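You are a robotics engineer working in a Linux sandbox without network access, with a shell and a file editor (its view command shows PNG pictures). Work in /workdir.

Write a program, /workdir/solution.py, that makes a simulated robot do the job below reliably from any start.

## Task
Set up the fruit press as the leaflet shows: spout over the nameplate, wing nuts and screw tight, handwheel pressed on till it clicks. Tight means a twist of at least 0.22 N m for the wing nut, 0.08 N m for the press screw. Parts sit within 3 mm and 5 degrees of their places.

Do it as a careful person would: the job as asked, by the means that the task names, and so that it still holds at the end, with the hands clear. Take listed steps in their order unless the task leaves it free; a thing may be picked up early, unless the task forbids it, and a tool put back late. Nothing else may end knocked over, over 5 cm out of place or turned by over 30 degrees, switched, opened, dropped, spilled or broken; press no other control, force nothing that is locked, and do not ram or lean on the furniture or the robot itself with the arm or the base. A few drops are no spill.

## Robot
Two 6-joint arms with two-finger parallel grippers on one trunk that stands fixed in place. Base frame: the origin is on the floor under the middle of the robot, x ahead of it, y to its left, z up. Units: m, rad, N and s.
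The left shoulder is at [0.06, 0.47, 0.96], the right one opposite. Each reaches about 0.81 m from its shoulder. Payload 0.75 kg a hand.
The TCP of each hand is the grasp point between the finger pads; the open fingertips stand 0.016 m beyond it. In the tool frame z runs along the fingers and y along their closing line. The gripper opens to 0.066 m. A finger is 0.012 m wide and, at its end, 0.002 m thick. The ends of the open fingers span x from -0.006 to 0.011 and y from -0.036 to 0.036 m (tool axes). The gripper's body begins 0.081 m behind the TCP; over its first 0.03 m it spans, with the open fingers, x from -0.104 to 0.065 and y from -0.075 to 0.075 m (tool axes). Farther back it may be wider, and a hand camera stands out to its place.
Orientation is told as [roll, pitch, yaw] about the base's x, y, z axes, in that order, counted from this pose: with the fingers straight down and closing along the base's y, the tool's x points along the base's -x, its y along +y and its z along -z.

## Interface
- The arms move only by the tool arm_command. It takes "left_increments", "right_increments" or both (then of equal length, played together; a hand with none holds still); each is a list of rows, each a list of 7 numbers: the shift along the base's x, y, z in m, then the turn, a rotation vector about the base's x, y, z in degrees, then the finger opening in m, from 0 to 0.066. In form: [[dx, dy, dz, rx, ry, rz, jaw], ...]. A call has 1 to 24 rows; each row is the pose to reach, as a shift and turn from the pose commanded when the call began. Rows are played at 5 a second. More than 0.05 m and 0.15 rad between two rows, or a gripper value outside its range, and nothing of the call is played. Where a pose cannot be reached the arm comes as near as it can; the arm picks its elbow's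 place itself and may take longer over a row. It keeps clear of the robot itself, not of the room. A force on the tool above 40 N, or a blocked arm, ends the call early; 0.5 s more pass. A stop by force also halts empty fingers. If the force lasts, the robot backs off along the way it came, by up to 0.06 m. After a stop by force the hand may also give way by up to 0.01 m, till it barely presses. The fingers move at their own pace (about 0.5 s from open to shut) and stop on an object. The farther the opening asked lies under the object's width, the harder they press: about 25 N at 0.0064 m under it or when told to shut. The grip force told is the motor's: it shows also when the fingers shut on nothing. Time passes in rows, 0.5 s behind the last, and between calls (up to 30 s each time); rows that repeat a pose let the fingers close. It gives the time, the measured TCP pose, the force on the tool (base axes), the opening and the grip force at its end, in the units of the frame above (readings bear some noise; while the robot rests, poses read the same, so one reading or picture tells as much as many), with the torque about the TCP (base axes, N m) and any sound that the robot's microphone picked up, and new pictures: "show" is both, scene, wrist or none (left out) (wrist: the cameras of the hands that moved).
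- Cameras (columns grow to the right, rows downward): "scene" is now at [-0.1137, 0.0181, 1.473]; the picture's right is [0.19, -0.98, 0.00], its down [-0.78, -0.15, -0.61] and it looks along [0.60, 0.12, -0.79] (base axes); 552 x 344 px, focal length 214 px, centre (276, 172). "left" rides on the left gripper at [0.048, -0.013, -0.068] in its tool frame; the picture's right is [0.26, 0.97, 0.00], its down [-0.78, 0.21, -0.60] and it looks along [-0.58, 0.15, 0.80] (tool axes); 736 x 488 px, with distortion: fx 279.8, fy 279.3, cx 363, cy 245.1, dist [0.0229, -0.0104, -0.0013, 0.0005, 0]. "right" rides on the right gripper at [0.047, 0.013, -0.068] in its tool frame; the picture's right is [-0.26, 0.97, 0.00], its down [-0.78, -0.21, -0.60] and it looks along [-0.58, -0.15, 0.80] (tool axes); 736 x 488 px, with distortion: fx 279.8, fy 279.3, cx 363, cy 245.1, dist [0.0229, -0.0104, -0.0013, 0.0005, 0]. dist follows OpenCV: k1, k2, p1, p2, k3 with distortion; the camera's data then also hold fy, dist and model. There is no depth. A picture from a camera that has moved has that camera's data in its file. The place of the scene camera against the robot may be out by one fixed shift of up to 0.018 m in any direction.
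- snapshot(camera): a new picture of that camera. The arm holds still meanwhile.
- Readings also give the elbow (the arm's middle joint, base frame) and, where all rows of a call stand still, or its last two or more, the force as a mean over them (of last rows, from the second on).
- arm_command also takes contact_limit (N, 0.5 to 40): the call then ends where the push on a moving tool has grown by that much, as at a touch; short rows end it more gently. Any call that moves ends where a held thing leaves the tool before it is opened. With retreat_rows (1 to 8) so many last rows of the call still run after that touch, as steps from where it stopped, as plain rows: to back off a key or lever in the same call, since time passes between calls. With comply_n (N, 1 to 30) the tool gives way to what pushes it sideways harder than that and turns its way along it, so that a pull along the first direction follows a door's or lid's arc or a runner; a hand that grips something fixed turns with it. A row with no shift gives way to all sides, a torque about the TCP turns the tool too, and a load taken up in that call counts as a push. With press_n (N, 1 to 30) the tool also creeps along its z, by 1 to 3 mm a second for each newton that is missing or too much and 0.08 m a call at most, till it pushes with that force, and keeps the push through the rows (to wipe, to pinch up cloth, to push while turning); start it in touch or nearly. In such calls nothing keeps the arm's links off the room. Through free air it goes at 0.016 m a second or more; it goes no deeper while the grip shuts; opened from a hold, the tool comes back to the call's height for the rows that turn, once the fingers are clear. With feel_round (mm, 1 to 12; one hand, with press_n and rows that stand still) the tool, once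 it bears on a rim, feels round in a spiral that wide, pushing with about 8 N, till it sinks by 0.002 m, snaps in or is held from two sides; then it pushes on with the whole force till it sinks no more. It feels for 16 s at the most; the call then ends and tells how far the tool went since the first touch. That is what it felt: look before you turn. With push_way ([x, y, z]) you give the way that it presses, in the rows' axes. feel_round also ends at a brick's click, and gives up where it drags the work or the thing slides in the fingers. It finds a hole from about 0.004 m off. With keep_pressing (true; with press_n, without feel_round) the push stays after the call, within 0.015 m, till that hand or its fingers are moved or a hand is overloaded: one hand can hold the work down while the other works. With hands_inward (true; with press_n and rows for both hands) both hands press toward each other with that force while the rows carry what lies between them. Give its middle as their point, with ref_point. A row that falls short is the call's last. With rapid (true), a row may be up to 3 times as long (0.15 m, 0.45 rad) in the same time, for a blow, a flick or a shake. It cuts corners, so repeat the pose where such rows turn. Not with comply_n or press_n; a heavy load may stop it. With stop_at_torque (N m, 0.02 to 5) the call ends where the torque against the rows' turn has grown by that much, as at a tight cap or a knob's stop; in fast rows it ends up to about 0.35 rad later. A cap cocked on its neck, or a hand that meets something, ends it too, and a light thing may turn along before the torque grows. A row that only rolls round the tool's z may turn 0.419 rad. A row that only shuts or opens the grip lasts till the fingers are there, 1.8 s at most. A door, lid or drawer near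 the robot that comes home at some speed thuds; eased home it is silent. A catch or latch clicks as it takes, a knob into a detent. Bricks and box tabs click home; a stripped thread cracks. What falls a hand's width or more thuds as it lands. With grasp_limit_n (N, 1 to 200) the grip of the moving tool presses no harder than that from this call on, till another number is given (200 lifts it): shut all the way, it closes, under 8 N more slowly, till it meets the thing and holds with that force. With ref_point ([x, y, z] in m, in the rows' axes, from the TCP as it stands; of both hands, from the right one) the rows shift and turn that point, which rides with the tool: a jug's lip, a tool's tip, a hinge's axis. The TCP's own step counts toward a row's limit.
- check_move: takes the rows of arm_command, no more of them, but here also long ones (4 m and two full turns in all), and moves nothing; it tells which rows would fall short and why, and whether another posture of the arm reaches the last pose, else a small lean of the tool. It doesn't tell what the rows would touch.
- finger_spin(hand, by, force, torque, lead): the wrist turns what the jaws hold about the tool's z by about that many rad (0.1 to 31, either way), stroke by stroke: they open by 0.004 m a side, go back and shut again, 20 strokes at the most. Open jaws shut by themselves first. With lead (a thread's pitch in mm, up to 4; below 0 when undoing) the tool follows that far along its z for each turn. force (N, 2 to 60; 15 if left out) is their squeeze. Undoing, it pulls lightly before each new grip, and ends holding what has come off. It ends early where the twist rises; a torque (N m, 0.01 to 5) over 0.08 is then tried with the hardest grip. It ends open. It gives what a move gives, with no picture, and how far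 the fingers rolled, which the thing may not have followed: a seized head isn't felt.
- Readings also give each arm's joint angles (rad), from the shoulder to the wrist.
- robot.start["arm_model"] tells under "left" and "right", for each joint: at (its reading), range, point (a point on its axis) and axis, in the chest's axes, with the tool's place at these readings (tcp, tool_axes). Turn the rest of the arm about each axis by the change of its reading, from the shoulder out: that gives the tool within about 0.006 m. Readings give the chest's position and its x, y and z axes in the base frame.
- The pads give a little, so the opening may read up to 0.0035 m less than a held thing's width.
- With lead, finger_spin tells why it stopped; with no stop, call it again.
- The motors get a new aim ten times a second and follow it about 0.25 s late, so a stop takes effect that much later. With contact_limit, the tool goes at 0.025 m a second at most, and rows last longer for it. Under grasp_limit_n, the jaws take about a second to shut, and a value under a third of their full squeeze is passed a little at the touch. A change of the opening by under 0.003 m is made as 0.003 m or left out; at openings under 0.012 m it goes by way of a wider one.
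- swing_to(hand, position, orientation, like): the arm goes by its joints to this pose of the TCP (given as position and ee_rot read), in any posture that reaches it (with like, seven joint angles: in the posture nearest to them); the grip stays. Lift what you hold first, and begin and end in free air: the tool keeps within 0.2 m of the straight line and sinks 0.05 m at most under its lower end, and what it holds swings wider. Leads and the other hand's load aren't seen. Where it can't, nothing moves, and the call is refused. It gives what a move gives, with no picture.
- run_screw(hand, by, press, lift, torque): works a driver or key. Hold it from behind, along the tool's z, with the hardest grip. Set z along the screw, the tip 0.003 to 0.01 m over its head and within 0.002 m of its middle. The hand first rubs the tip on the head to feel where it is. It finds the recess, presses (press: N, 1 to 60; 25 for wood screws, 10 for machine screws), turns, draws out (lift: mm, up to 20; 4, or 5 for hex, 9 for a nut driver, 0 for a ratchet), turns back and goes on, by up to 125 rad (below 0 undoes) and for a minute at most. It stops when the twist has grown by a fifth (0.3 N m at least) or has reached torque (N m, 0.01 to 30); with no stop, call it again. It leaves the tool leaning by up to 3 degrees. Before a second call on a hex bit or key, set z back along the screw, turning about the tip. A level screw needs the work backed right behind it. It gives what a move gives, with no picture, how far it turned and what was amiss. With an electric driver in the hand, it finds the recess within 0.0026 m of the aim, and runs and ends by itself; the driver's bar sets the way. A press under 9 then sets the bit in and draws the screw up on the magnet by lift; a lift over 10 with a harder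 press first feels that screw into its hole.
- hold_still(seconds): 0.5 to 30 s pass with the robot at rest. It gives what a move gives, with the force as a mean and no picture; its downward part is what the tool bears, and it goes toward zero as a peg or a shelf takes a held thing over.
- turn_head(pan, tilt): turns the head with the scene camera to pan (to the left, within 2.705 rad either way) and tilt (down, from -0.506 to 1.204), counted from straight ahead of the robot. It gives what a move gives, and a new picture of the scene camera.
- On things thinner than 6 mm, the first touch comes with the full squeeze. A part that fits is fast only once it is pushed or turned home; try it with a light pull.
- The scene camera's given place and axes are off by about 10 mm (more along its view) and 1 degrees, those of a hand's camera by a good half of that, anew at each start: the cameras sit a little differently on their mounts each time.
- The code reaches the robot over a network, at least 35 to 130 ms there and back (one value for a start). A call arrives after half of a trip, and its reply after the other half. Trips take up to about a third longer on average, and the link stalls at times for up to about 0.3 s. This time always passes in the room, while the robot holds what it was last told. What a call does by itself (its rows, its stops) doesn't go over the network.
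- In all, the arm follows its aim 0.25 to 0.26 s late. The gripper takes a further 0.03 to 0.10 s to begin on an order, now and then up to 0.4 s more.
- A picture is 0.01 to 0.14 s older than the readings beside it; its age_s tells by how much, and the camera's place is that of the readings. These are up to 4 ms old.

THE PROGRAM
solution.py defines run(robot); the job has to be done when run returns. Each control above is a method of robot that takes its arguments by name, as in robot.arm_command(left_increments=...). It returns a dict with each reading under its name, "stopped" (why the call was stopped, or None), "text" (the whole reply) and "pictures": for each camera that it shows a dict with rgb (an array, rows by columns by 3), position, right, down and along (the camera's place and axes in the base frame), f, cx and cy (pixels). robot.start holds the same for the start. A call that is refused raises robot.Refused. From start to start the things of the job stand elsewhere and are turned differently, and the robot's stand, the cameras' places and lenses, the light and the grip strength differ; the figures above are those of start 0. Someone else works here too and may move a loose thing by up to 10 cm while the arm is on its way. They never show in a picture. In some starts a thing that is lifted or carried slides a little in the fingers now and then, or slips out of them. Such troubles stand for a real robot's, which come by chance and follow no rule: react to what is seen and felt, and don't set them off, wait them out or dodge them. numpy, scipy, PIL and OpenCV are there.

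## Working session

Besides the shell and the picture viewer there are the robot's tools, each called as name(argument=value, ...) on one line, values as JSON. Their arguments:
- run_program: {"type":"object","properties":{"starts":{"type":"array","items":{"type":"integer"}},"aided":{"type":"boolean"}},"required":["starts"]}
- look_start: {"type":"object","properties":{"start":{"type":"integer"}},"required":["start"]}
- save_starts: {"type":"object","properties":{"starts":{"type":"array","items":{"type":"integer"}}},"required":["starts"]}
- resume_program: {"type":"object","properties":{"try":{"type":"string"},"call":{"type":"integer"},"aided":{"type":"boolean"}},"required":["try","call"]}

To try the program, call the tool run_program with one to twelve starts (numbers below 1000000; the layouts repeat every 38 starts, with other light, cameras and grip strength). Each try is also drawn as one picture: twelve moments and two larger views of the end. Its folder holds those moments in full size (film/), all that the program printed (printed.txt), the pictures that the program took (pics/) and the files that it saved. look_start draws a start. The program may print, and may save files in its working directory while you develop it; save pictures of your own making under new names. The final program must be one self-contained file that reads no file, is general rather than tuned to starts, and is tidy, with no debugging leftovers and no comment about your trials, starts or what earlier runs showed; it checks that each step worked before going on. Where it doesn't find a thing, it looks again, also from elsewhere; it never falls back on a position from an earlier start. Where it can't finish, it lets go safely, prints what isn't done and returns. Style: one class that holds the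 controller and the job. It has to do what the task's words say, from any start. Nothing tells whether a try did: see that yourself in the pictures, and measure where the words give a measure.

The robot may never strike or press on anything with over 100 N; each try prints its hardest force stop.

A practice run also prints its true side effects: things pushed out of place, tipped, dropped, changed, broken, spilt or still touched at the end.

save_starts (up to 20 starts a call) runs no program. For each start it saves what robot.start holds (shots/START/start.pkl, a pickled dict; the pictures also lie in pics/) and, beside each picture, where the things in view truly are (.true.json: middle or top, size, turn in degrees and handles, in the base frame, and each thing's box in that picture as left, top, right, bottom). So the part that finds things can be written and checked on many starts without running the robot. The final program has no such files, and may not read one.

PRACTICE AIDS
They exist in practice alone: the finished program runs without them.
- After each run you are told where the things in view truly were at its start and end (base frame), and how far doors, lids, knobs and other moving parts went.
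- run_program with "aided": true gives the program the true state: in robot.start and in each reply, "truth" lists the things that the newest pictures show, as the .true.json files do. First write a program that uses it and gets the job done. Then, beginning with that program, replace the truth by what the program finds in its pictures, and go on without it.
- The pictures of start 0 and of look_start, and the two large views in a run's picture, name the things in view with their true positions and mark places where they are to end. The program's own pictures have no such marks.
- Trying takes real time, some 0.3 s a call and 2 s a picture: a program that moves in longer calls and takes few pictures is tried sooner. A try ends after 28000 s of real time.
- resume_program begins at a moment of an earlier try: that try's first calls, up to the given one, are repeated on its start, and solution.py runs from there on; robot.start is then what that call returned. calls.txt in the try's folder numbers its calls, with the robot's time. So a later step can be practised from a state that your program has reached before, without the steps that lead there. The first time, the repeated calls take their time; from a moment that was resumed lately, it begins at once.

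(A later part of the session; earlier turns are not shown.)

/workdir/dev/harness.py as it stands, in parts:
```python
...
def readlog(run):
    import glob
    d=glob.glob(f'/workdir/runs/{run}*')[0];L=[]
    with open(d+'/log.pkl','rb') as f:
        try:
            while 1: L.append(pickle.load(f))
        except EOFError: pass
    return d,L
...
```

```bash
cd /workdir; cat src/f_skill.py src/f_tow.py src/g_job.py
```

```text
    # ------------------------------------------------------------ taking and setting down

    def alike(self, name, pose, period=None):
        """The poses in which a part looks the same; with a period of 0, all that come of turning it where it lies."""
        period = (PARTS[name].period if name != "screw" else 2 * PI) if period is None else period
        return [moved(pose, np.r_[0, 0, 0, 0, 0, turn]) for turn in np.arange(0, 2 * PI - 0.01, period or PI / 12)]

    def strain(self, hand, pose, rise):
        """How awkward a tool pose is, together with the rise from it; infinite beyond reach."""
        low = self.angles_for(hand, pose)
        joints = leeway(low)
        if joints >= 0:
            joints = min(joints, leeway(self.angles_for(hand, raised(pose, rise))))
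        if joints < 0:
            return np.inf
        return PI - tilt_of(pose) + 0.1 * abs(low[5]) + 0.1 * abs(low[3]) + 6 * max(0.2 - joints, 0)

    def holds(self, name, poses, rise, points, among, taking=False):
        """For each hand and grasp, the best of these poses of the part, with what it costs."""
        found = {}
        for hand, index in among:
            way, best = PARTS[name].grasps[index], Record(cost=np.inf)
            grip, jaw = (way.pose, way.opening) if taking else (way.hold, way.release)
            if self.headroom(poses[0] @ grip, jaw, False) < -0.0015:
                continue
            for strain, k in sorted((self.strain(hand, pose @ grip, rise), k) for k, pose in enumerate(poses)):
                if strain >= best.cost:
                    break
                room = min(self.clearance(raised(poses[k] @ grip, height), jaw, points) for height in (0, 0.015, 0.035))
                cost = strain + max(0.007 - room, 0) / 0.005 + way.drawback
                if room > 0.001 and cost < best.cost and self.headroom(poses[k] @ grip, jaw) > -0.0015:
                    best = found[hand, index] = Record(cost=cost, pose=poses[k])
        return found

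    def carry_between(self, name, sources, targets):
        """The cheapest carry with a hand and grasp that suit both ends."""
        carries = [Record(hand=hand, way=PARTS[name].grasps[index], source=sources[hand, index].pose, goal=target.pose,
                          cost=sources[hand, index].cost + target.cost)
                   for (hand, index), target in targets.items() if (hand, index) in sources]
        return min(carries, key=lambda carry: carry.cost, default=Record(cost=np.inf))

    def free_poses(self, name, keep_off):
        """Ways to lay a part on the table, within where things stood at first, and the room it has at each."""
        spec, (low, high) = PARTS[name], self.table
        taken = np.ones(tuple(((high - low) / CELL + 2).astype(int))[::-1], np.uint8)
        for other, pose in [item for item in self.where.items() if item[0] != name] + [("base", pose) for pose in keep_off]:
            cv2.fillConvexPoly(taken, ((apply(pose, PARTS[other].footprint)[:, :2] - low) / CELL).round().astype(np.int32), 0)
        rooms = cv2.distanceTransform(taken, cv2.DIST_L2, 5).T * CELL
        spots, found = np.mgrid[low[0]:high[0]:0.015, low[1]:high[1]:0.015].reshape(2, -1).T, []
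        for yaw in np.arange(0, max(spec.period if name != "screw" else 2 * PI, 0.1) - 0.01, PI / 8):
            rims = spots[:, None] + apply(rot_z(yaw) @ spec.rest, np.vstack([spec.footprint, np.zeros(3)]))[:, :2]
            inside = ((rims > low) & (rims < high)).all((1, 2)) & ((spots > low + 0.05) & (spots < high - (0, 0.05))).all(1)
            room = rooms[tuple(((rims[inside] - low) / CELL).round().astype(int).T)].min(0)
            found.append(np.c_[spots[inside], np.full(len(room), yaw), room][room > 0.015])
        return np.vstack(found)

    def plan_carry(self, name, goals, rise, keep_off=()):
        """The next carry that takes a part toward one of the goals: straight there, or by way of a spot on the table.
        Without goals it goes to a spot that is clear of the base at the poses to keep off."""
        spec, points = PARTS[name], self.obstacles(name)
        every = list(itertools.product(HANDS, range(len(spec.grasps))))
        firm = [key for key in every if spec.grasps[key[1]].drawback < 1]
        sources = self.holds(name, self.alike(name, self.where[name]), 0.03, points, every, True)
        targets = self.holds(name, goals, rise, points, firm) if goals else {}
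        best = self.carry_between(name, sources, targets)
        best.last = True
        if best.cost < 2.5 or not sources or (goals and not targets):
            return best

        def cheapest(found):
            return {key: found[key].cost for hand in HANDS
                    for key in sorted((key for key in found if key[0] == hand), key=lambda key: found[key].cost)[:5]}

        first = cheapest(sources)
        second = cheapest(targets) or {key: 0.0 for key in firm if spec.grasps[key[1]].lean < 0.01}
        free = self.free_poses(name, keep_off)
        worry = 25 * np.maximum(0.05 - free[:, 3], 0) + 15 * np.maximum(PLATFORM[0] + 0.09 - free[:, 0], 0)
        for costs in (first, second):
            spans = {hand: np.linalg.norm(free[:, :2] - SHOULDER[hand][:2], axis=1) for hand in HANDS}
            worry += np.min([cost + 10 * np.maximum(np.abs(spans[hand] - 0.43) - 0.11, 0) for (hand, _), cost in costs.items()], 0)
        for _ in range(min(40, len(free))):
            x, y, yaw, _ = free[worry.argmin()]
            worry += 0.7 * (np.hypot(free[:, 0] - x, free[:, 1] - y) < 0.06) * (1 + 9 * (free[:, 2] == yaw))
            alike = self.alike(name, at(x, y, TABLE, yaw) @ spec.rest)
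            carry = self.carry_between(name, sources, self.holds(name, alike, 0.03, points, first))
            if carry.cost + 1 < best.cost:
                around = np.vstack([points] + [apply(pose, PARTS["base"].shape.cloud) for pose in keep_off[-1:]])
                onward = self.holds(name, alike, 0.03, around, second, True)
                carry.cost += 1 + self.carry_between(name, onward, targets or onward).cost
                carry.last = False
                best = min(best, carry, key=lambda option: option.cost)
        return best

    def inspect(self, hand, name, least=0.55):
        return self.sight(hand, self.picture(hand), name, least)

    def standoff(self, hand, pose, rise):
        """A pose this much higher than the given one, drawn back toward the shoulder if need be."""
        back = unit((SHOULDER[hand] - pose[:3, 3]) * [1, 1, 0])
        options = [at(*(back * k * 0.01 + UP * rise)) @ pose for k in range(8)]
        return next((option for option in options if leeway(self.angles_for(hand, option)) > 0), options[-1])

    def descend(self, hand, goal, stride=0.015, press=6.0):
        """Lowers the tool to the goal, or till it bears on something; gives how much higher it stopped."""
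        for _ in range(20):
            miss = offset(self.tool(hand), goal)
            if -miss[2] < 0.0008 or self.force(hand)[2] > press:
                break
            self.nudge(hand, np.r_[miss[:2], np.clip(miss[2] * 0.8, -stride, -0.0015), miss[3:]], FINE * [1, 1, 0.3, 1, 1, 1])
        return -offset(self.tool(hand), goal)[2]

    def rise(self, hand, height):
        """Lifts the tool, straight up at first."""
        goal = self.standoff(hand, self.tool(hand), height)
        if height > 0.035:
            self.nudge(hand, np.r_[0, 0, 0.025, 0, 0, 0])
        self.nudge(hand, offset(self.tool(hand), goal))

    def check_hold(self, hand, view):
        """Fits the held part, to see how it sits in the fingers."""
        load = self.held[hand]
        prior = inverse(self.seat(hand)) @ load.pose
        shape, screens, rough = PARTS[load.name].shape, self.screens(hand, load.name), PARTS[load.name].rough
        information = np.diag(np.array([0.002, 0.002, 0.002, 0.04, 0.04, 0.04]) ** -2.0)
        fits = [fit_edges(view, shape, start, prior, information, screens, np.minimum(np.array([10, 7, 5, 3, 2, 2]) * rough, 12))
                for start in (prior, best_shift(view, shape, prior, 30, screens)[0])]
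        fit = max(fits, key=lambda f: f.score)
        if fit.score > 0.5:
            load.pose = self.seat(hand) @ fit.pose
        return fit

    def take(self, carry, name):
        """Picks a part up; tells whether it was where it was thought to be."""
        hand, way = carry.hand, carry.way
        grip = inverse(self.where[name]) @ carry.source @ way.pose
        self.jaw[hand] = OPEN
        self.travel(hand, self.standoff(hand, self.where[name] @ grip, 0.06))
        if not self.inspect(hand, name, 0.45).good:
            return False
        self.jaw[hand] = way.opening
        top = apply(self.where[name], PARTS[name].shape.corners)[:, 2].max()
        above = top + 0.008 - apply(self.where[name] @ grip, [0.004, 0, 0.017])[2]
        self.nudge(hand, offset(self.tool(hand), raised(self.where[name] @ grip, above + 0.008)))
        self.inspect(hand, name, 0.45)
        goal = self.where[name] @ grip
        self.settle(hand, raised(goal, above), FAIR, 3)
        self.descend(hand, goal)
        self.settle(hand, goal, FAIR, 2)
        self.set_jaw(hand, 0.0)
        miss = (inverse(self.tool(hand)) @ goal)[:3, 3] * [1, 0, 1]
        self.held[hand] = Record(name=name, pose=at(*miss) @ inverse(way.hold), release=way.release)
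        del self.where[name]
        self.rise(hand, 0.03)
        return True

    def let_go(self, hand):
        load, self.held[hand] = self.held[hand], None
        self.note(load.name, self.tool(hand) @ load.pose, [0.002, 0.002, 0.002, 0.03, 0.03, 0.03])
        self.set_jaw(hand, load.release)

    def set_down(self, hand, pose):
        """Lays the held part on the table."""
        name = self.held[hand].name
        self.look_round(hand, [])
        self.travel(hand, self.standoff(hand, pose @ inverse(self.held[hand].pose), 0.04))
        self.look_round(hand, [])
        self.descend(hand, raised(pose @ inverse(self.held[hand].pose), 0.015))
        self.descend(hand, raised(pose @ inverse(self.held[hand].pose), -0.012), 0.004)
        self.let_go(hand)
        self.lay_flat(name, 0.004)
        self.rise(hand, 0.06)
        self.inspect(hand, name)

    def lay_flat(self, name, doubt):
        """Takes a part to lie on the table about where it was last known."""
        rest = PARTS[name].rest
        pose = self.where[name] @ inverse(rest)
        self.note(name, at(*pose[:2, 3], TABLE, yaw_of(pose)) @ rest, [doubt, doubt, 0.0004, 0.003, 0.003, 15 * doubt], rest)

    def fetch(self, name, goals, rise):
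        """Gets a part into the hand that can bring it to one of the goals; gives that carry."""
        for _ in range(5):
            carry = self.plan_carry(name, goals, rise)
            need(carry.cost < np.inf, f"no way to carry the {name}")
            self.stand_by(carry.hand)
            if not self.take(carry, name):
                self.find_again(name)
            elif carry.last:
                return carry
            else:
                self.set_down(carry.hand, carry.goal)
        need(False, f"the {name} could not be fetched")

    # ------------------------------------------------------------ drawing the base within reach

    def span(self, point, hands=HANDS):
        return min(np.hypot(*(point - SHOULDER[hand])[:2]) for hand in hands)

    def out_of_reach(self, base):
        """By how much the worst of the studs and the middle is too far for an upright hand."""
        return max(self.span(apply(base, [side, 0, 0])) for side in (-0.1, 0.0, 0.1)) - UPRIGHT_REACH

    def overhang(self, base):
        """By how much the base stands too far to the front."""
        front = base[0, 3] - np.abs(base[0, :2]) @ (0.129, 0.079)
        return max(PLATFORM[0] + 0.015 - front, self.table[0][0] + 0.065 - base[0, 3])

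    def next_pull(self, base, goal):
        """The post that has the farther way to go, and the next stretch of that way."""
        ways = {side: apply(goal, [side, 0, 0]) - apply(base, [side, 0, 0]) for side in (-0.1, 0.1)}
        side = max(ways, key=lambda key: (self.span(apply(base, [key, 0, 0])) < 0.73, np.linalg.norm(ways[key])))
        return side, ways[side] * [1, 1, 0] * min(1, 0.07 / (np.linalg.norm(ways[side]) + 1e-9))

    def towed(self, base, side, way):
        """The poses that the base passes as one post is drawn along a way."""
        poses, count = [base], int(np.linalg.norm(way) / 0.02) + 1
        for _ in range(count):
            turn = side * (poses[-1][:3, 1] @ way) / count / (0.12**2 + side**2)
            poses.append(at(*way / count) @ poses[-1] @ at(side, yaw=turn) @ at(-side))
        return poses[1:]

    def plan_tow(self):
        """The place for the base that takes the least work, the poses on the way there, and the things in that way."""
        base, best = self.where["base"], Record(cost=np.inf)
        rims = {name: apply(pose, PARTS[name].footprint) for name, pose in self.where.items()
                if name != "base" and name not in self.fitted}
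        points, first = np.vstack(list(rims.values())), np.cumsum([0] + [len(rim) for rim in rims.values()][:-1])
        options = []
        for x, y, yaw in itertools.product(np.arange(0.28, 0.56, 0.015), np.arange(-0.2, 0.26, 0.015), np.arange(-10, 11) * PI / 18):
            goal = at(x, y, TABLE, yaw_of(base) + yaw)
            if self.overhang(goal) < 0 and self.out_of_reach(goal) < -0.01:
                ways = [np.linalg.norm(apply(goal, [side, 0, 0]) - apply(base, [side, 0, 0])) for side in (-0.1, 0.1)]
                lopsided = max(self.span(goal[:3, 3], [hand]) - span for hand, span in zip(HANDS, (0.62, 0.58)))
                options.append((0.5 * sum(ways) + 6 * max(lopsided, 0) + 0.1 * goal[0, 0] ** 2, goal))
        for cost, goal in sorted(options, key=lambda option: option[0]):
            if cost > best.cost:
                break
            poses = [base]
            while len(poses) < 80 and np.linalg.norm(self.next_pull(poses[-1], goal)[1]) > 0.008:
                poses += self.towed(poses[-1], *self.next_pull(poses[-1], goal))
            if np.linalg.norm(offset(poses[-1], goal)[:2]) > 0.01 or max(map(self.overhang, poses)) > 0.012:
                continue
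            gaps = np.array([np.linalg.norm(np.maximum(np.abs(apply(inverse(pose), points)[:, :2]) - (0.129, 0.079), 0), axis=1)
                             for pose in poses])
            gaps = np.minimum.reduceat(gaps, first, 1)
            in_way = [name for name, start, least in zip(rims, gaps[0], gaps.min(0)) if least < min(0.02, start - 0.003)]
            cost += sum({"holder": np.inf, "pan": 0.3}.get(name, 0.15) for name in in_way)
            if cost < best.cost:
                best = Record(cost=cost, goal=goal, poses=poses, in_way=in_way)
        return best

    def plan_pull(self, side, way):
        """The hand and the tool pose that hold a post best over a stretch."""
        base, options = self.where["base"], []
        cloud = PARTS["base"].shape.cloud
        cloud = cloud[(np.hypot(cloud[:, 0] - side, cloud[:, 1]) > 0.01) | (cloud[:, 2] > 0.13)]
        loose, end = self.obstacles("base"), self.towed(base, side, way)[-1]
        for hand, height, turn, lean in itertools.product(HANDS, (0.075, 0.1), np.arange(-3, 4) * 0.35, (0.85, 1.0, 1.15, 1.3)):
            spot = apply(base, [side, 0, height])
            pose = pointing(spot, self.bearing(hand, spot) + turn, lean) @ at(-0.002)
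            stations = (pose @ at(z=-0.05), pose, at(*way) @ pose)
            cost = max(self.strain(hand, station, 0.0) for station in stations) + 0.3 * abs(turn) + 10 * height
            options.append((cost, hand, stations))
        for cost, hand, stations in sorted(options, key=lambda option: option[0]):
            if cost < np.inf and all(
                    min(self.clearance(station, 0.05, np.vstack([loose, apply(place, cloud)])), self.headroom(station, 0.05)) > 0.008
                    for station, place in zip(stations, (base, base, end))):
                return hand, inverse(base) @ stations[1]
        return None, None

    # ------------------------------------------------------------ the steps of the job

    def place_of(self, name):
        """Where a part belongs on the press."""
        place = self.where["base"] @ at(STUDS.get(name, 0.0), 0, PARTS[name].seat)
        if name in MATES:
            mate, height = MATES[name]
            spot = apply(self.where[mate], [0, 0, height])
            place[:3, 3] = spot if name == "wheel" else (*spot[:2], place[2, 3])
        return place

    def look_round(self, hand, names):
        """Takes a picture, to see how the load is held and where these parts are."""
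        view = self.picture(hand)
        if self.held[hand]:
            need(self.check_hold(hand, view).score > 0.4, "the part is not in the hand as it should be")
        return [self.sight(hand, view, name).good for name in names]

    def press(self, hand, force, rows, **options):
        """Pushes straight down with a force; gives the robot's reply."""
        reply = self.call("arm_command", **{hand + "_increments": [[0.0] * 6 + [float(self.jaw[hand])]] * rows},
                          press_n=force, push_way=[0.0, 0.0, -1.0], **options)
        self.lose_aim(hand)
        return reply

    def hover(self, hand, name, turn, guides):
        """Brings the held part just above the way into its place; gives a function for the tool's goal."""
        def goal(height=0.0):
            return raised(self.place_of(name) @ turn @ inverse(self.held[hand].pose), height)

        entry = PARTS[name].entry
        self.look_round(hand, [])
        self.travel(hand, self.standoff(hand, goal(), entry + 0.03))
        for height in (0.014, 0.004):
            self.look_round(hand, guides)
            self.descend(hand, goal(entry + height))
        self.settle(hand, goal(entry + 0.004))
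        return goal

    def twist(self, hand):
        """The torque that resists a clockwise roll of the downward tool."""
        return self.reading[hand + "_ft_torque"][2]

    def upright_grip(self, hand, name, floor):
        """The tool straight above a nut or the screw, flat on its sides, and how far to roll to a stroke's start."""
        spec, part = PARTS[name], self.where[name]
        spot = apply(part, [0, 0, 0.046 if name == "screw" else 0.007])
        pose = pointing((*spot[:2], max(spot[2] - 0.005, floor) + 0.017), yaw_of(part) + PI / 6 * (name == "screw"))
        return pose @ rot_z(-((self.angles_for(hand, pose)[5] - LOWEST[5] - 0.1) // spec.period) * spec.period)

    def stroke(self, hand, torque, pace):
        """Rolls the wrist on to the end of its range, by small steps once it meets resistance, or till the torque is there."""
        for _ in range(40):
            left = HIGHEST[5] - 0.35 - self.joints(hand)[5]
            resisting = self.twist(hand) > 0.11
            if self.twist(hand) >= torque or left < (-0.3 if resisting else 0.1):
                return
            if resisting or not self.roll(hand, left, pace, stop_at_torque=0.15):
                self.play(hand, [self.aim[hand] @ rot_z(0.03 if resisting else 0.05)] * 3)
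                self.log('more', self.twist(hand), self.joints(hand)[5], backward(hand, self.aim[hand])[5])

    def tighten(self, hand, name, floor, pitch, torque):
        """Turns a nut or the screw down, stroke by stroke, till it takes the torque."""
        spec = PARTS[name]
        self.jaw[hand] = 0.054
        self.travel(hand, self.standoff(hand, self.upright_grip(hand, name, floor), 0.045))
        self.look_round(hand, ["base", "beam", name])
        self.settle(hand, raised(self.upright_grip(hand, name, floor), 0.025), FAIR, 2)
        self.descend(hand, self.upright_grip(hand, name, floor))
        for _ in range(30):
            need(self.look_round(hand, ["beam", name])[1], f"the {name} is not on its thread")
            self.settle(hand, self.upright_grip(hand, name, floor), LOOSE, 3)
            self.set_jaw(hand, 0.0)
            start = self.joints(hand)[5]
            self.stroke(hand, torque, 0.14 if self.where[name][2, 3] - self.place_of(name)[2, 3] > 0.003 else 0.07)
            tight, turned = self.twist(hand) >= torque, self.joints(hand)[5] - start
            self.log('STROKE', round(turned, 2), self.twist(hand), mm(between(self.place_of(name), self.where[name])), self.force(hand))
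            self.roll(hand, 0.0, 0.1)
            self.set_jaw(hand, 0.054)
            self.note(name, self.where[name] @ at(z=-pitch * turned / (2 * PI), yaw=-turned), [0.001] * 3 + [0.02, 0.02, 0.15])
            if tight:
                return
            grip = self.upright_grip(hand, name, floor)
            self.roll(hand, self.angles_for(hand, grip)[5] - self.joints(hand)[5], 0.4)
        need(False, f"the {name} does not get tight")
```

```bash
cd /workdir; cat dev/core.py dev/exp.py dev/harness.py dev/lays.py dev/t6.py dev/both.sh dev/plans.py; cat runs/031_start94/dev.txt | tail -40; ls runs/031_start94
```

```text
import sys,os;sys.path.insert(0,'/workdir/dev')
from harness import *
import glob
exec(compile(''.join(open(f).read() for f in sorted(glob.glob('/workdir/src/*.py'))),'/workdir/dev/all.py','exec'))
open('/workdir/dev/all.py','w').write(''.join(open(f).read() for f in sorted(glob.glob('/workdir/src/*.py'))))
def pose_of(t):
    T=at(*t['centre'][:2],TABLE,np.radians(t['yaw']))
    if t['name']=='juice pan': T=T@at(0,.015)
    if t['name']=='press screw': T=at(*t['centre'],np.radians(t['yaw']+180))@rot_y(np.radians(79))@at(z=-.032)
    return T
def truth_poses(s):
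    from lays import lay
    out={}
    for t in lay(s%38):
        if t['name'] not in NAMES: continue
        n=NAMES[t['name']];n=n if n!='nut' else 'nut2' if 'nut1' in out else 'nut1';T=at(*t['centre'][:2],TABLE,np.radians(t['yaw']))
        if n=='pan': T=T@at(0,.015)
        if n=='screw': T=at(*t['centre'],np.radians(t['yaw']+180))@rot_y(np.radians(79))@at(z=-.032)
        out[n]=T
    return out
def mm(v): return np.round(np.r_[np.asarray(v)[:3]*1e3,np.degrees(np.asarray(v)[3:])],1)
class Dev(FruitPress):
    "keeps overlays of the fits, and checkpoints"
    base_n=0;verbose=True
    def log(s,*a):
        with open('dev.txt','a') as f: print(s.robot.n+s.base_n,*a,file=f)
    def picture(s,hand):
        v=super().picture(hand);v.n=s.robot.n;v.hand=hand;return v
    def keep(s,hand,view,name,fit):
        px=visible_edges(view,PARTS[name].shape,fit.pose,s.screens(hand,name))[2]
        with open('fits.pkl','ab') as f: pickle.dump((getattr(view,'n',0),hand,name,fit.score,px),f)
    def sight(s,hand,view,name,*a,**k):
        before=offset(s.tool(hand),s.where[name]);f=super().sight(hand,view,name,*a,**k);s.keep(hand,view,name,f)
        s.log('sight',hand,name,round(f.score,2),f.count,round(f.surprise,1),f.good,mm(offset(s.tool(hand),s.where[name])-before)[:3]);return f
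    def check_hold(s,hand,view):
        b=s.held[hand].pose;f=super().check_hold(hand,view);s.keep(hand,view,s.held[hand].name,f)
        s.log('hold',s.held[hand].name,round(f.score,2),f.count,mm(between(b,s.held[hand].pose)),'w',s.width(hand));return f
    def settle(s,hand,goal,*a,**k):
        n=s.robot.n;b=mm(offset(goal,s.tool(hand)));r=super().settle(hand,goal,*a,**k);s.log('settle',r,s.robot.n-n,b,'->',mm(offset(goal,s.tool(hand))));return r
    def descend(s,hand,goal,*a,**k):
        n=s.robot.n;r=super().descend(hand,goal,*a,**k);s.log('descend',s.robot.n-n,mm(offset(goal,s.tool(hand))),s.force(hand));return r
    def call(s,name,**k):
        r=super().call(name,**k)
        if r.get('stopped') or 'out of reach' in r['text']: s.log('STOP',name,r.get('stopped'),[l for l in r['text'].split('\n') if not l.startswith(('left_','right_','clock','chest','head','right j','left j'))])
        return r
    def inspect(s,hand,name,least=.55):
        f=super().inspect(hand,name,least)
        if not f.good and s.cheat:
            r=s.call('snapshot',camera='scene')
            for t in r.get('truth',[]):
                if NAMES.get(t['name'])==name.rstrip('12') and .01<np.linalg.norm(np.array(t['centre'][:2])-apply(s.where[name],[0,-.015*(name=='pan'),.032*(name=='screw')])[:2])<.115:
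                    s.note(name,pose_of(t),[.004,.004,.0003,.002,.002,.03]);s.log('CHEAT',name)
        return f
    cheat=False
    def find_again(s,name):
        r=s.call('snapshot',camera='scene')
        ts=[t for t in r.get('truth',[]) if NAMES.get(t['name'])==name.rstrip('12')]
        if name[:3]=='nut':
            o='nut1' if name=='nut2' else 'nut2';ts.sort(key=lambda t:-np.linalg.norm(np.array(t['centre'][:2])-s.where[o][:2,3]))
        s.log('REFIND',ts[0]);s.where[name]=pose_of(ts[0]);s.lay_flat(name,.004)
    def plan_carry(s,name,*a,**k):
        t=time.time();c=super().plan_carry(name,*a,**k)
        if c.cost<np.inf: s.log('PLAN',name,c.hand,'last' if c.last else c.goal[:2,3].round(2),round(c.cost,2),'lean',np.degrees(c.way.lean).round(),'drawback',c.way.drawback,round(time.time()-t,1),'s')
        return c
    def mark(s,tag):
        n=s.robot.n+s.base_n;s.log('MARK',tag);pickle.dump({k:v for k,v in s.__dict__.items() if k!='robot'},open(f'state_{tag}.pkl','wb'));print('mark',tag,n,end='; ')
        open(f'state_{tag}.n','w').write(str(n))
def resume(robot,run,tag,cls=Dev):
    d=glob.glob(f'/workdir/runs/{run}*')[0];s=cls.__new__(cls);s.__dict__.update(pickle.load(open(f'{d}/state_{tag}.pkl','rb')));s.robot=Logger(robot);s.base_n=int(open(f'{d}/state_{tag}.n').read());return s
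def fits(run):
    d=glob.glob(f'/workdir/runs/{run}*')[0];out=[]
    with open(d+'/fits.pkl','rb') as f:
        try:
            while 1: out.append(pickle.load(f))
        except EOFError: pass
    return d,out
def show(run,ns,cols=3,scale=.75,box=None,centre=None):
    d,F=fits(run);ims=[]
    for n in ns:
        for f in glob.glob(f'{d}/im{n:04d}_*.png'):
            fs=[x for x in F if x[0]==n];px=np.vstack([x[4] for x in fs]+[np.zeros((0,2))])
            ims.append(overlay(cv2.imread(f)[:,:,::-1],px,scale,box,f'{n} '+' '.join(f'{x[2]}{x[3]:.2f}' for x in fs),centre))
    mosaic(ims,cols=cols)

def hull_of(P):
    c=np.vstack([apply(p,PARTS[n].footprint)[:,:2] for n,p in P.items()]);return np.maximum(c.min(0)-.03,[PLATFORM[0]+.01,-9]),np.minimum(c.max(0)+.03,[c[:,0].min()+.40,9])
from core import *
def calibrate(s):
    for h in HANDS:
        tg=apply(s.where['base'],[0,0,.07]);b=s.bearing(h,tg);k=0
        for daz,lean,spin,far in((0,.5,0,.33),(0,0.15,0,.24),(.9,.55,0,.26),(-.9,.55,0,.26),(0,.25,-1.6,.26),(0,.3,1.5,.26),(0,.7,0,.3)):
            P=s.viewpoint(h,tg,far,b+daz,lean,spin)
            if leeway(s.angles_for(h,P))<0 or s.clearance(P,OPEN,s.obstacles())<.02: continue
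            s.travel(h,P);v=s.picture(h);s.sight(h,v,'base');k+=1
            if k>=4: break
        s.park(h)
def fetch(s,name,goals,rise,hands=HANDS):
    for k in range(3):
        plan=s.plan_carry(name,goals,rise,hands);s.log('PLAN',name,plan.hand,round(plan.cost,2),'lean',np.degrees(PI-tilt_of(plan.goal@plan.grasp)).round())
        if s.take(plan.hand,name,plan.grasp): return plan
def hover(s,name,refs,seat):
    spec=PARTS[name];plan=fetch(s,name,lambda h,g:s.turned(name,seat()),spec.entry+.012)
    h=plan.hand;turn=inverse(seat())@plan.goal
    s.check_hold(h,s.picture(h))
    goal=lambda:seat()@turn@inverse(s.held[h].pose)
    s.travel(h,s.standoff(h,goal(),spec.entry+.03))
    for k in(.014,.004):
        v=s.picture(h);s.check_hold(h,v)
        for r in refs: s.sight(h,v,r)
        s.descend(h,raised(goal(),spec.entry+k));
    s.settle(h,raised(goal(),spec.entry+.004))
    return h,turn
def put(s,name,refs):
    spec=PARTS[name];seat=lambda:s.where['base']@at(z=spec.seat)
    h,turn=hover(s,name,refs,seat);goal=lambda:seat()@turn@inverse(s.held[h].pose)
    s.descend(h,raised(goal(),-.002),.007);v=s.picture(h);s.check_hold(h,v);s.log('before release',mm(between(seat()@turn,s.tool(h)@s.held[h].pose)))
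    s.let_go(h);s.rise(h,.07);v=s.picture(h);s.sight(h,v,'base');s.sight(h,v,name);s.log('SEATED',name,mm(between(seat()@turn,s.where[name])))
    s.park(h);s.mark(name)
def begin(robot,S):
    s=Dev(Logger(robot))
    for n,p in truth_poses(S).items(): s.note(n,p,[.001,.001,.0002,.001,.001,.01] if n=='base' else [.004,.004,.0003,.002,.002,.03])
    for h in HANDS: s.find_fingers(h,prepare(robot.start['pictures'][h]))
    for h in HANDS: s.swing(h,PARKED[h])
    calibrate(s);s.mark('cal');return s
def refind(s,name):
    r=s.call('snapshot',camera='scene')
    ts=[t for t in r.get('truth',[]) if NAMES.get(t['name'])==name.rstrip('12')]
    if name[:3]=='nut':
        o='nut1' if name=='nut2' else 'nut2';ts.sort(key=lambda t:-np.linalg.norm(np.array(t['centre'][:2])-s.where[o][:2,3]))
    s.log('REFIND',ts[0]);s.note(name,pose_of(ts[0]),[.004,.004,.0003,.002,.002,.03])
def tried(s,f,name,*a):
    for k in range(3):
        try: return f(s,name,*a)
        except RuntimeError as e:
            s.log('TROUBLE',name,e);print('trouble',name,e)
            for h in HANDS:
                if s.held[h]:
                    if s.width(h)>.002: raise
                    s.held[h]=None;s.jaw[h]=OPEN
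                s.park(h)
            refind(s,name)
def say(r): return [l for l in r['text'].split('\n') if not l.startswith(('left_','right_','clock','chest','head','right j','left j'))]
def feel(s,h,press,mmr,rows=2,**k):
    t=s.reading['clock'];b=s.tool(h);r=s.call('arm_command',**{h+'_increments':[[0,0,0,0,0,0,float(s.jaw[h])]]*rows},press_n=press,push_way=[0,0,-1],**({'feel_round':mmr} if mmr else {}),**k);s.lose_aim(h)
    s.log('FEEL',round(r['clock']-t,1),'s',mm(offset(b,s.tool(h))),s.force(h),say(r));return r
def watch(s,h,target,far=.14,lean=1.0,daz=0):
    for l in(lean,lean+.2,lean-.2,lean-.4):
        P=s.viewpoint(h,target,far,s.bearing(h,target)+daz,l)
        if leeway(s.angles_for(h,P))>0: break
    s.travel(h,P)
def follow(s,h,poses,**k):
    qs=[s.angles_for(h,p) for p in poses];now=backward(h,s.measured(h));lag=backward(h,s.aim[h])-now;out=[]
    for q in qs:
        ch=q-now;lag=np.where(np.abs(ch)>.002,s.lag(h,q,ch),lag);now=np.where(np.abs(ch)>.002,q,now);out.append(forward(h,q+lag))
    rows=[];last=s.aim[h]
    for p in out:
        w=offset(last,p);n=int(max(np.linalg.norm(w[:3])/.04,np.linalg.norm(w[3:])/.14))+1;rows+=[moved(last,w*(i+1)/n) for i in range(n)];last=p
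    return s.play(h,rows+rows[-1:],**k)
def truth(s,h,name):
    r=s.call('snapshot',camera=h);return [(t['centre'],t['yaw'],t['tilt']) for t in r['truth'] if NAMES.get(t['name'])==name and t['centre'][2]>.85]
COL=dict(base=(60,130,220),pan=(255,255,255),basket=(60,180,255),bag=(200,255,255),plate=(0,220,220),block=(20,70,150),beam=(0,0,255),nut1=(0,255,0),nut2=(0,255,0),screw=(255,100,0),wheel=(255,0,255),holder=(255,255,0))
def draw_plan(S,P,s,plan):
    im=np.zeros((190,400,3),np.uint8);px=lambda p:np.c_[200-p[:,1]*300,235-p[:,0]*300].astype(np.int32)
    for q in (plan.poses if plan else []): cv2.fillConvexPoly(im,px(apply(q,PARTS['base'].footprint)),(45,45,45))
    (a,b),(c,d)=s.table;cv2.polylines(im,[px(np.array([[a,b],[a,d],[c,d],[c,b]]))],True,(70,70,70))
    for n,p in P.items(): cv2.polylines(im,[px(apply(p,PARTS[n].footprint))],True,tuple(c//3 for c in COL[n]))
    for n,p in s.where.items(): cv2.polylines(im,[px(apply(p,PARTS[n].footprint))],True,COL[n])
    cv2.putText(im,str(S),(3,14),0,.5,(255,255,255));cv2.imwrite(f'/tmp/plan{S}.png',im)
import pickle,cv2,numpy as np,time,traceback
np.set_printoptions(precision=4,suppress=True,linewidth=170)
class Logger:
    "robot proxy: logs all calls for offline replay"
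    def __init__(s,robot):
        s._r=robot;s.Refused=robot.Refused;s.start=robot.start;s.log=[];s.truth={};s._f=open('log.pkl','wb');s.n=-1;s._note('start',{},robot.start)
    def _note(s,name,kw,r):
        s.n+=1;r=dict(r);pics=r.get('pictures') or {}
        for c,p in pics.items(): cv2.imwrite(f'im{s.n:04d}_{c}.png',p['rgb'][:,:,::-1])
        r['pictures']={c:{k:v for k,v in p.items() if k!='rgb'} for c,p in pics.items()}
        pickle.dump((name,kw,r),s._f);s._f.flush()
    def __getattr__(s,name):
        def f(**kw):
            r=getattr(s._r,name)(**kw);s._note(name,kw,r);return r
        return f
def readlog(run):
    import glob
    d=glob.glob(f'/workdir/runs/{run}*')[0];L=[]
    with open(d+'/log.pkl','rb') as f:
        try:
            while 1: L.append(pickle.load(f))
        except EOFError: pass
    return d,L
def withpics(d,L,n):
    r=dict(L[n][2]);r['pictures']={c:{**p,'rgb':cv2.imread(f'{d}/im{n:04d}_{c}.png')[:,:,::-1].copy()} for c,p in r['pictures'].items()};return r
class End(BaseException): pass
class Replay:
    Refused=RuntimeError
    def __init__(s,run,until=10**9): s.d,s.L=readlog(run);s.n=0;s.until=until;s.start=withpics(s.d,s.L,0)
    def __getattr__(s,name):
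        def f(**kw):
            s.n+=1
            if s.n>=len(s.L) or s.n>s.until: raise End()
            if s.L[s.n][0]!=name: print('DIVERGED at',s.n,name,s.L[s.n][0]);raise End()
            return withpics(s.d,s.L,s.n)
        return f
NAMES={'press base':'base','juice pan':'pan','slatted basket':'basket','apple pulp bag':'bag','pressing plate':'plate','thrust block':'block','press beam':'beam','wing nut':'nut','press screw':'screw','handwheel':'wheel','screw holder':'holder'}
def mosaic(ims,out='/workdir/dev/v.png',cols=3):
    H=max(i.shape[0] for i in ims);W=max(i.shape[1] for i in ims)
    ims=[cv2.copyMakeBorder(i,0,H-i.shape[0],0,W-i.shape[1],cv2.BORDER_CONSTANT) for i in ims]
    while len(ims)%cols: ims.append(ims[0]*0)
    cv2.imwrite(out,np.vstack([np.hstack(ims[i:i+cols]) for i in range(0,len(ims),cols)]))
def overlay(rgb,pixels,scale=2,box=None,label='',centre=None):
    im=cv2.resize(rgb[:,:,::-1],None,fx=scale,fy=scale,interpolation=cv2.INTER_CUBIC)
    for u in pixels: cv2.circle(im,tuple(((u+.5)*scale*8-4).astype(int)),7,(0,255,0),-1,cv2.LINE_AA,3)
    if box:
        c=np.array(centre)*scale if centre is not None else (pixels.min(0)+pixels.max(0))/2*scale if len(pixels) else np.array([300,200])
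        im=cv2.getRectSubPix(im,box,tuple(map(float,c)))
    im=cv2.rotate(im,cv2.ROTATE_180);cv2.putText(im,str(label),(3,14),0,.5,(0,255,255),1);return im
import sys;sys.path.insert(0,'/workdir/dev')
from lib import *
import glob
def lay(s):
    T={}
    for f in glob.glob(f'/workdir/shots/{s}/pics/*.true.json'):
        for t in json.load(open(f))['things']: T[(t['name'],tuple(t['centre']))]=t
    return list(T.values())
def tiltneed(p,lim=.585):
    out=[]
    for h in SH:
        D=np.linalg.norm(p[:2]-SH[h][:2])
        out.append(next((t for t in range(0,91) if np.hypot(D-L3*np.sin(np.radians(t)),p[2]+L3*np.cos(np.radians(t))-.96)<lim),99))
    return out
if __name__=='__main__':
  for s in range(38):
    b=[t for t in lay(s) if t['name']=='press base'][0];c=np.array(b['centre']);a=np.radians(b['yaw']);e=np.array([np.cos(a),np.sin(a),0])*.1;c[2]=.94
    print(s,c[:2],b['yaw'],'posts',min(tiltneed(c+e)),min(tiltneed(c-e)),'mid L,R',tiltneed(c+[0,0,.02]))
import sys; sys.path.insert(0,'/workdir/dev')
from core import *
from exp import draw_plan
for S in eval(sys.argv[1]):
  st=pickle.load(open(f'/workdir/shots/{S}/start.pkl','rb'));s=FruitPress(Record(start=st))
  P=truth_poses(S);s.table=hull_of(P)
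  for n,p in P.items(): s.note(n,p,[.001]*6)
  t=time.time();print(S,end=' ');plan=None;studs=[-.1,.1]
  if s.out_of_reach(s.where['base'])>0:
    plan=s.plan_tow()
    if plan.cost==np.inf: print('NO TOW');continue
    print('tow',mm(offset(s.where['base'],plan.goal))[[0,1,5]].astype(int),end=' ')
    for name in plan.in_way:
      c=s.plan_carry(name,[],0,plan.poses)
      if c.cost==np.inf: print(name,'STUCK',end=' ');continue
      print(f'{name}>{c.cost:.1f}',end=' ');s.where[name]=c.goal
    for k in range(20):
      if s.out_of_reach(s.where['base'])<0 and np.linalg.norm(s.next_pull(s.where['base'],plan.goal)[1])<.025: break
      side,way=s.next_pull(s.where['base'],plan.goal);h,g=s.plan_pull(side,way);print(h[0] if h else 'X',end='');s.where['base']=s.towed(s.where['base'],side,way)[-1]
  draw_plan(S,P,s,plan);print(' |',end=' ')
  for name in 'pan basket bag plate block beam nut1 nut2 screw wheel'.split():
    if name not in s.where: continue
    spec=PARTS[name];print(name,end=' ')
    for k in range(3):
      places=[s.place_of(name)] if name[:3]!='nut' else [s.where['base']@at(x,0,spec.seat) for x in studs]
      c=s.plan_carry(name,[raised(q,.007*(name=='bag')) for p in places for q in s.alike(name,p,0 if name[:3] in('nut','scr') else None)],spec.entry+.012)
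      if c.cost==np.inf: print('FAIL',end=' ');break
      print(f'{c.hand[0]}{c.cost:.1f}'+('*' if c.way.drawback>.5 else '')+('' if c.last else '>'),end='');s.where[name]=c.goal
      if c.last: break
    if name[:3]=='nut':
      x=min(studs,key=lambda x:np.linalg.norm(apply(s.where['base'],[x,0,0])-s.where[name][:3,3]));studs.remove(x);s.where[name]=s.where['base']@at(x,0,spec.seat)
    else: s.where[name]=s.place_of(name)
    print(end=' ')
  print(round(time.time()-t),'s',flush=True)
export OMP_NUM_THREADS=1 OPENBLAS_NUM_THREADS=1; cd /workdir; (python3 $1 "range(0,19)" > /tmp/o1 2>&1 & python3 $1 "range(19,38)" >/tmp/o2 2>&1; wait); cat /tmp/o1 /tmp/o2
import sys; sys.path.insert(0,'/workdir/dev')
from harness import *
mosaic([cv2.imread(f'/tmp/plan{S}.png') for S in range(38)],cols=5)
676 STROKE 4.2 0.04 [  -0.3    0.3    9.    -0.1   -0.1 -148.5] [5.8 5.9 3.5]
680 sight right beam 0.91 83 0.3 True [-0.   0.1  0. ]
680 sight right screw 0.98 100 0.2 True [0.  0.2 0. ]
683 settle False 3 [-0.4 -0.2  3.   0.1  0.1 -0.5] -> [ -0.1  -0.2 -10.3  -0.5   0.4  -0.1]
686 STOP arm_command stopped in row 8 (right hand): the torque grew by the amount asked; the commanded pose is now the measured one ['stopped in row 8 (right hand): the torque grew by the amount asked; the commanded pose is now the measured one']
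687 more 0.33 1.356 1.4049542510127904
687 STROKE 4.1 0.33 [ -0.5   0.3   8.   -0.2   0.2 -29. ] [-5.1 -6.5  0.4]
692 sight right base 0.77 116 1.1 True [-0.7 -0.4 -0.3]
692 sight right beam 0.7 96 1.2 True [-0.  -0.3  0.1]
692 sight right screw 0.93 73 0.8 True [-0.7  0.1  0. ]
693 AT [-0.5 -0.4  7.1  0.2 -0.1 97.4] [([0.426, -0.032, 0.913], -177.0, 0)]
693 MARK st
693 PLAN wheel right last 0.62 lean 12.0 drawback 0.0 0.3 s
695 sight right wheel 0.94 128 0.8 True [ 0.7  0.6 -0.8]
697 sight right wheel 0.92 128 0.4 True [ 0.2 -0.1 -0.1]
698 settle True 1 [ 0.5  0.8  7.5 -0.2 -0.1  0.3] -> [ 0.1  0.  -0.3 -0.2 -0.   0.4]
701 descend 3 [-0.8 -1.2 -0.3 -0.4  0.3 -0. ] [ 0.2 -0.7  2.8]
701 settle True 0 [-0.8 -1.2 -0.3 -0.4  0.3 -0. ] -> [-0.8 -1.2 -0.3 -0.4  0.3 -0. ]
704 hold wheel 0.88 115 [ 0.3  0.   0.6  0.6 -0.3 -0. ] w 0.0533
706 hold wheel 0.9 115 [-0.1  0.  -0.   0.1  0.1  0. ] w 0.0533
706 sight right beam 0.88 66 0.9 True [-0.3  0.9 -0.1]
706 sight right screw 0.72 46 2.2 True [ 0.3 -0.4 -1.2]
707 descend 1 [ 0.1  0.2 -0.  -0.4  0.2 -0.1] [1.1 1.5 1.6]
708 hold wheel 0.82 115 [-0.3  0.3  0.4  0.4  0.1 -0. ] w 0.0533
708 sight right beam 0.84 55 0.7 True [0.1 0.3 0.2]
708 sight right screw 0.27 15 0.2 False [0. 0. 0.]
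709 descend 1 [ 0.2 -0.6 -2.4 -0.5  0.6  0.2] [5.4 5.3 0.3]
709 settle True 0 [ 0.2 -0.6 -2.4 -0.5  0.6  0.2] -> [ 0.2 -0.6 -2.4 -0.5  0.6  0.2]
709 MARK wh
716 descend 7 [-0.3 -0.2  2.6  0.2  0.1 -0. ] [-2.2 -2.9  8.7]
716 short 0.0025892000917970837
717 hold wheel 0.83 115 [ 0.2 -0.  -0.1  0.1 -0.1  0. ] w 0.0533
717 MARK wd
719 PRESS 8 [-0.   0.   2.4  0.4  0.2 -0. ] [-3.7 -4.3 10.1] [] [([0.426, -0.031, 0.945], 25.0, 1)]
721 PRESS 16 [ 0.1  0.   2.1  1.  -0.4 -0.1] [-3.  -6.3 16.4] [] [([0.426, -0.031, 0.945], 25.0, 1)]
723 PRESS 26 [  4.1   5.2 -28.5   2.3  -1.9   0.7] [-4.9 -6.1 26.4] [] [([0.426, -0.031, 0.945], 26.0, 1)]
724 STOP arm_command None ["right hand out of reach, approached as far as the arm can: row 1 (row 1: the arm can't take that pose from this posture; short by 0.0 m and 0.052 rad)"]
727 sight right beam 0.73 48 0.3 True [ 0.2 -0.1 -0.2]
727 sight right wheel 0.21 78 2.1 False [0. 0. 0.]
727 AT [ -6.3   4.1 -28.4   3.7  -1.5 150.7]
calls.txt
dev.txt
film
film.png
fits.pkl
im0000_right.png
im0002_right.png
im0005_right.png
im0006_right.png
im0009_right.png
im0014_right.png
im0023_right.png
im0035_right.png
im0044_right.png
im0053_right.png
im0061_right.png
im0071_right.png
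im0080_right.png
im0092_right.png
im0093_right.png
im0095_right.png
im0097_right.png
im0104_right.png
im0106_right.png
im0108_right.png
im0117_right.png
im0119_right.png
im0121_right.png
im0123_right.png
im0127_right.png
log.pkl
pics
printed.txt
solution.py
state_son.n
state_son.pkl
state_st.n
state_st.pkl
state_wd.n
state_wd.pkl
state_wh.n
state_wh.pkl
```

```bash
cd /workdir; cat runs/031_start94/printed.txt; tail -30 runs/031_start94/calls.txt; python3 - <<'E'
import sys;sys.path.insert(0,'dev')
from harness import *
d,L=readlog('031')
keys=set()
for n,k,r in L: keys|=set(r.keys())
print(keys)
for i,(n,k,r) in enumerate(L):
    if 'click' in r['text'].lower() or 'sound' in r['text'].lower(): print(i,n,r['text'])
print(L[123][2]['text'])
print(L[123][2].get('truth'))
print(L[-1][2].get('truth'))
E
ls start0 start0/pics; cat start0/pics/000_scene.true.json 2>/dev/null | head -5
```

```text
mark son 606; mark st 693; mark wh 709; mark wd 717; 699 1052.7 s arm_command
700 1053.7 s arm_command
701 1054.6 s arm_command
702 1055.8 s arm_command
703 1057.2 s arm_command
704 1057.2 s snapshot
705 1063.2 s arm_command
706 1063.2 s snapshot
707 1064.5 s arm_command
708 1064.6 s snapshot
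709 1065.7 s arm_command
710 1066.6 s arm_command
711 1067.6 s arm_command
712 1068.6 s arm_command
713 1069.5 s arm_command
714 1070.5 s arm_command
715 1071.5 s arm_command
716 1072.4 s arm_command
717 1072.5 s snapshot
718 1076.2 s arm_command
719 1076.2 s snapshot
720 1079.8 s arm_command
721 1079.8 s snapshot
722 1083.5 s arm_command
723 1083.5 s snapshot
724 1085.3 s arm_command
725 1086.7 s arm_command
726 1087.7 s arm_command
727 1087.7 s snapshot
728 1092.2 s arm_command
{'left_position', 'chest axes', 'right_mean force', 'clock', 'stopped', 'stopped in row 6 (right hand)', 'left_ft_torque', 'right_grasp_force', 'head pan, tilt', 'right_ee_rot', 'left_elbow', 'right_position', 'left_force', 'right_joint angles', 'taken', 'right_elbow', 'arm_model', 'left_ee_rot', 'right_gripper_width', "right joints allow a turn about the tool's z of", 'left_joint angles', 'pictures', 'right hand out of reach, approached as far as the arm can', 'truth', 'left_gripper_width', 'text', 'right_ft_torque', 'stopped in row 8 (right hand)', 'left_grasp_force', 'stopped in row 7 (right hand)', 'left_mean force', 'chest position', 'stopped in row 4 (right hand)', 'right_force'}
taken
[{'name': 'press base', 'centre': [0.425, -0.032, 0.833], 'size': [0.26, 0.16, 0.186], 'yaw': -95.0, 'tilt': 0, 'foot_top_z': [0.74, 0.926]}, {'name': 'juice pan', 'centre': [0.411, -0.032, 0.782], 'size': [0.14, 0.17, 0.024], 'yaw': -94.0, 'tilt': 0, 'foot_top_z': [0.77, 0.794]}, {'name': 'slatted basket', 'centre': [0.425, -0.032, 0.809], 'size': [0.102, 0.102, 0.07], 'yaw': -155.0, 'tilt': 0, 'foot_top_z': [0.774, 0.844]}, {'name': 'pressing plate', 'centre': [0.425, -0.032, 0.839], 'size': [0.083, 0.083, 0.046], 'yaw': -170.0, 'tilt': 0, 'foot_top_z': [0.816, 0.862]}, {'name': 'thrust block', 'centre': [0.426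, -0.032, 0.865], 'size': [0.05, 0.05, 0.026], 'yaw': 70.0, 'tilt': 0, 'foot_top_z': [0.852, 0.878]}, {'name': 'press beam', 'centre': [0.426, -0.031, 0.902], 'size': [0.236, 0.032, 0.024], 'yaw': -95.0, 'tilt': 0, 'foot_top_z': [0.89, 0.914]}, {'name': 'wing nut', 'centre': [0.433, 0.068, 0.916], 'size': [0.041, 0.018, 0.02], 'yaw': 104.0, 'tilt': 0, 'foot_top_z': [0.906, 0.926]}, {'name': 'wing nut', 'centre': [0.417, -0.131, 0.916], 'size': [0.041, 0.018, 0.02], 'yaw': 122.0, 'tilt': 0, 'foot_top_z': [0.906, 0.926]}, {'name': 'press screw', 'centre': [0.426, -0.032, 0.913], 'size': [0.025, 0.029, 0.067], 'yaw': -177.0, 'tilt': 0, 'foot_top_z': [0.879, 0.946]}, {'name': 'handwheel', 'centre': [0.426, -0.031, 0.945], 'size': [0.054, 0.054, 0.02], 'yaw': 26.0, 'tilt': 1, 'foot_top_z': [0.935, 0.955]}, {'name': 'fruit press leaflet', 'centre': [0.707, -0.029, 0.873], 'size': [0.42, 0.193, 0.265], 'yaw': -91.0, 'tilt': 0, 'foot_top_z': [0.74, 1.005]}, {'name': 'screw holder', 'centre': [0.396, -0.275, 0.765], 'size': [0.05, 0.05, 0.05], 'yaw': -90.0, 'tilt': 0, 'foot_top_z': [0.74, 0.79]}]
[{'name': 'press base', 'centre': [0.425, -0.032, 0.833], 'size': [0.26, 0.16, 0.186], 'yaw': -95.0, 'tilt': 0, 'foot_top_z': [0.74, 0.926]}, {'name': 'juice pan', 'centre': [0.411, -0.032, 0.782], 'size': [0.14, 0.17, 0.024], 'yaw': -94.0, 'tilt': 0, 'foot_top_z': [0.77, 0.794]}, {'name': 'slatted basket', 'centre': [0.425, -0.032, 0.809], 'size': [0.102, 0.102, 0.07], 'yaw': -155.0, 'tilt': 0, 'foot_top_z': [0.774, 0.844]}, {'name': 'pressing plate', 'centre': [0.425, -0.032, 0.839], 'size': [0.083, 0.083, 0.046], 'yaw': -170.0, 'tilt': 0, 'foot_top_z': [0.816, 0.862]}, {'name': 'thrust block', 'centre': [0.426, -0.032, 0.865], 'size': [0.05, 0.05, 0.026], 'yaw': 70.0, 'tilt': 0, 'foot_top_z':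 [0.852, 0.878]}, {'name': 'press beam', 'centre': [0.426, -0.031, 0.902], 'size': [0.236, 0.032, 0.024], 'yaw': -95.0, 'tilt': 0, 'foot_top_z': [0.89, 0.914]}, {'name': 'wing nut', 'centre': [0.433, 0.068, 0.916], 'size': [0.041, 0.018, 0.02], 'yaw': 104.0, 'tilt': 0, 'foot_top_z': [0.906, 0.926]}, {'name': 'wing nut', 'centre': [0.417, -0.131, 0.916], 'size': [0.041, 0.018, 0.02], 'yaw': 122.0, 'tilt': 0, 'foot_top_z': [0.906, 0.926]}, {'name': 'press screw', 'centre': [0.426, -0.031, 0.913], 'size': [0.025, 0.029, 0.067], 'yaw': -169.0, 'tilt': 0, 'foot_top_z': [0.879, 0.946]}, {'name': 'handwheel', 'centre': [0.426, -0.032, 0.945], 'size': [0.054, 0.054, 0.02], 'yaw': 82.0, 'tilt': 0, 'foot_top_z': [0.935, 0.955]}, {'name': 'screw holder', 'centre': [0.396, -0.275, 0.765], 'size': [0.05, 0.05, 0.05], 'yaw': -90.0, 'tilt': 0, 'foot_top_z': [0.74, 0.79]}]
start0:
pics

start0/pics:
000_left.json
000_left.png
000_right.json
000_right.png
000_scene.json
000_scene.png
```

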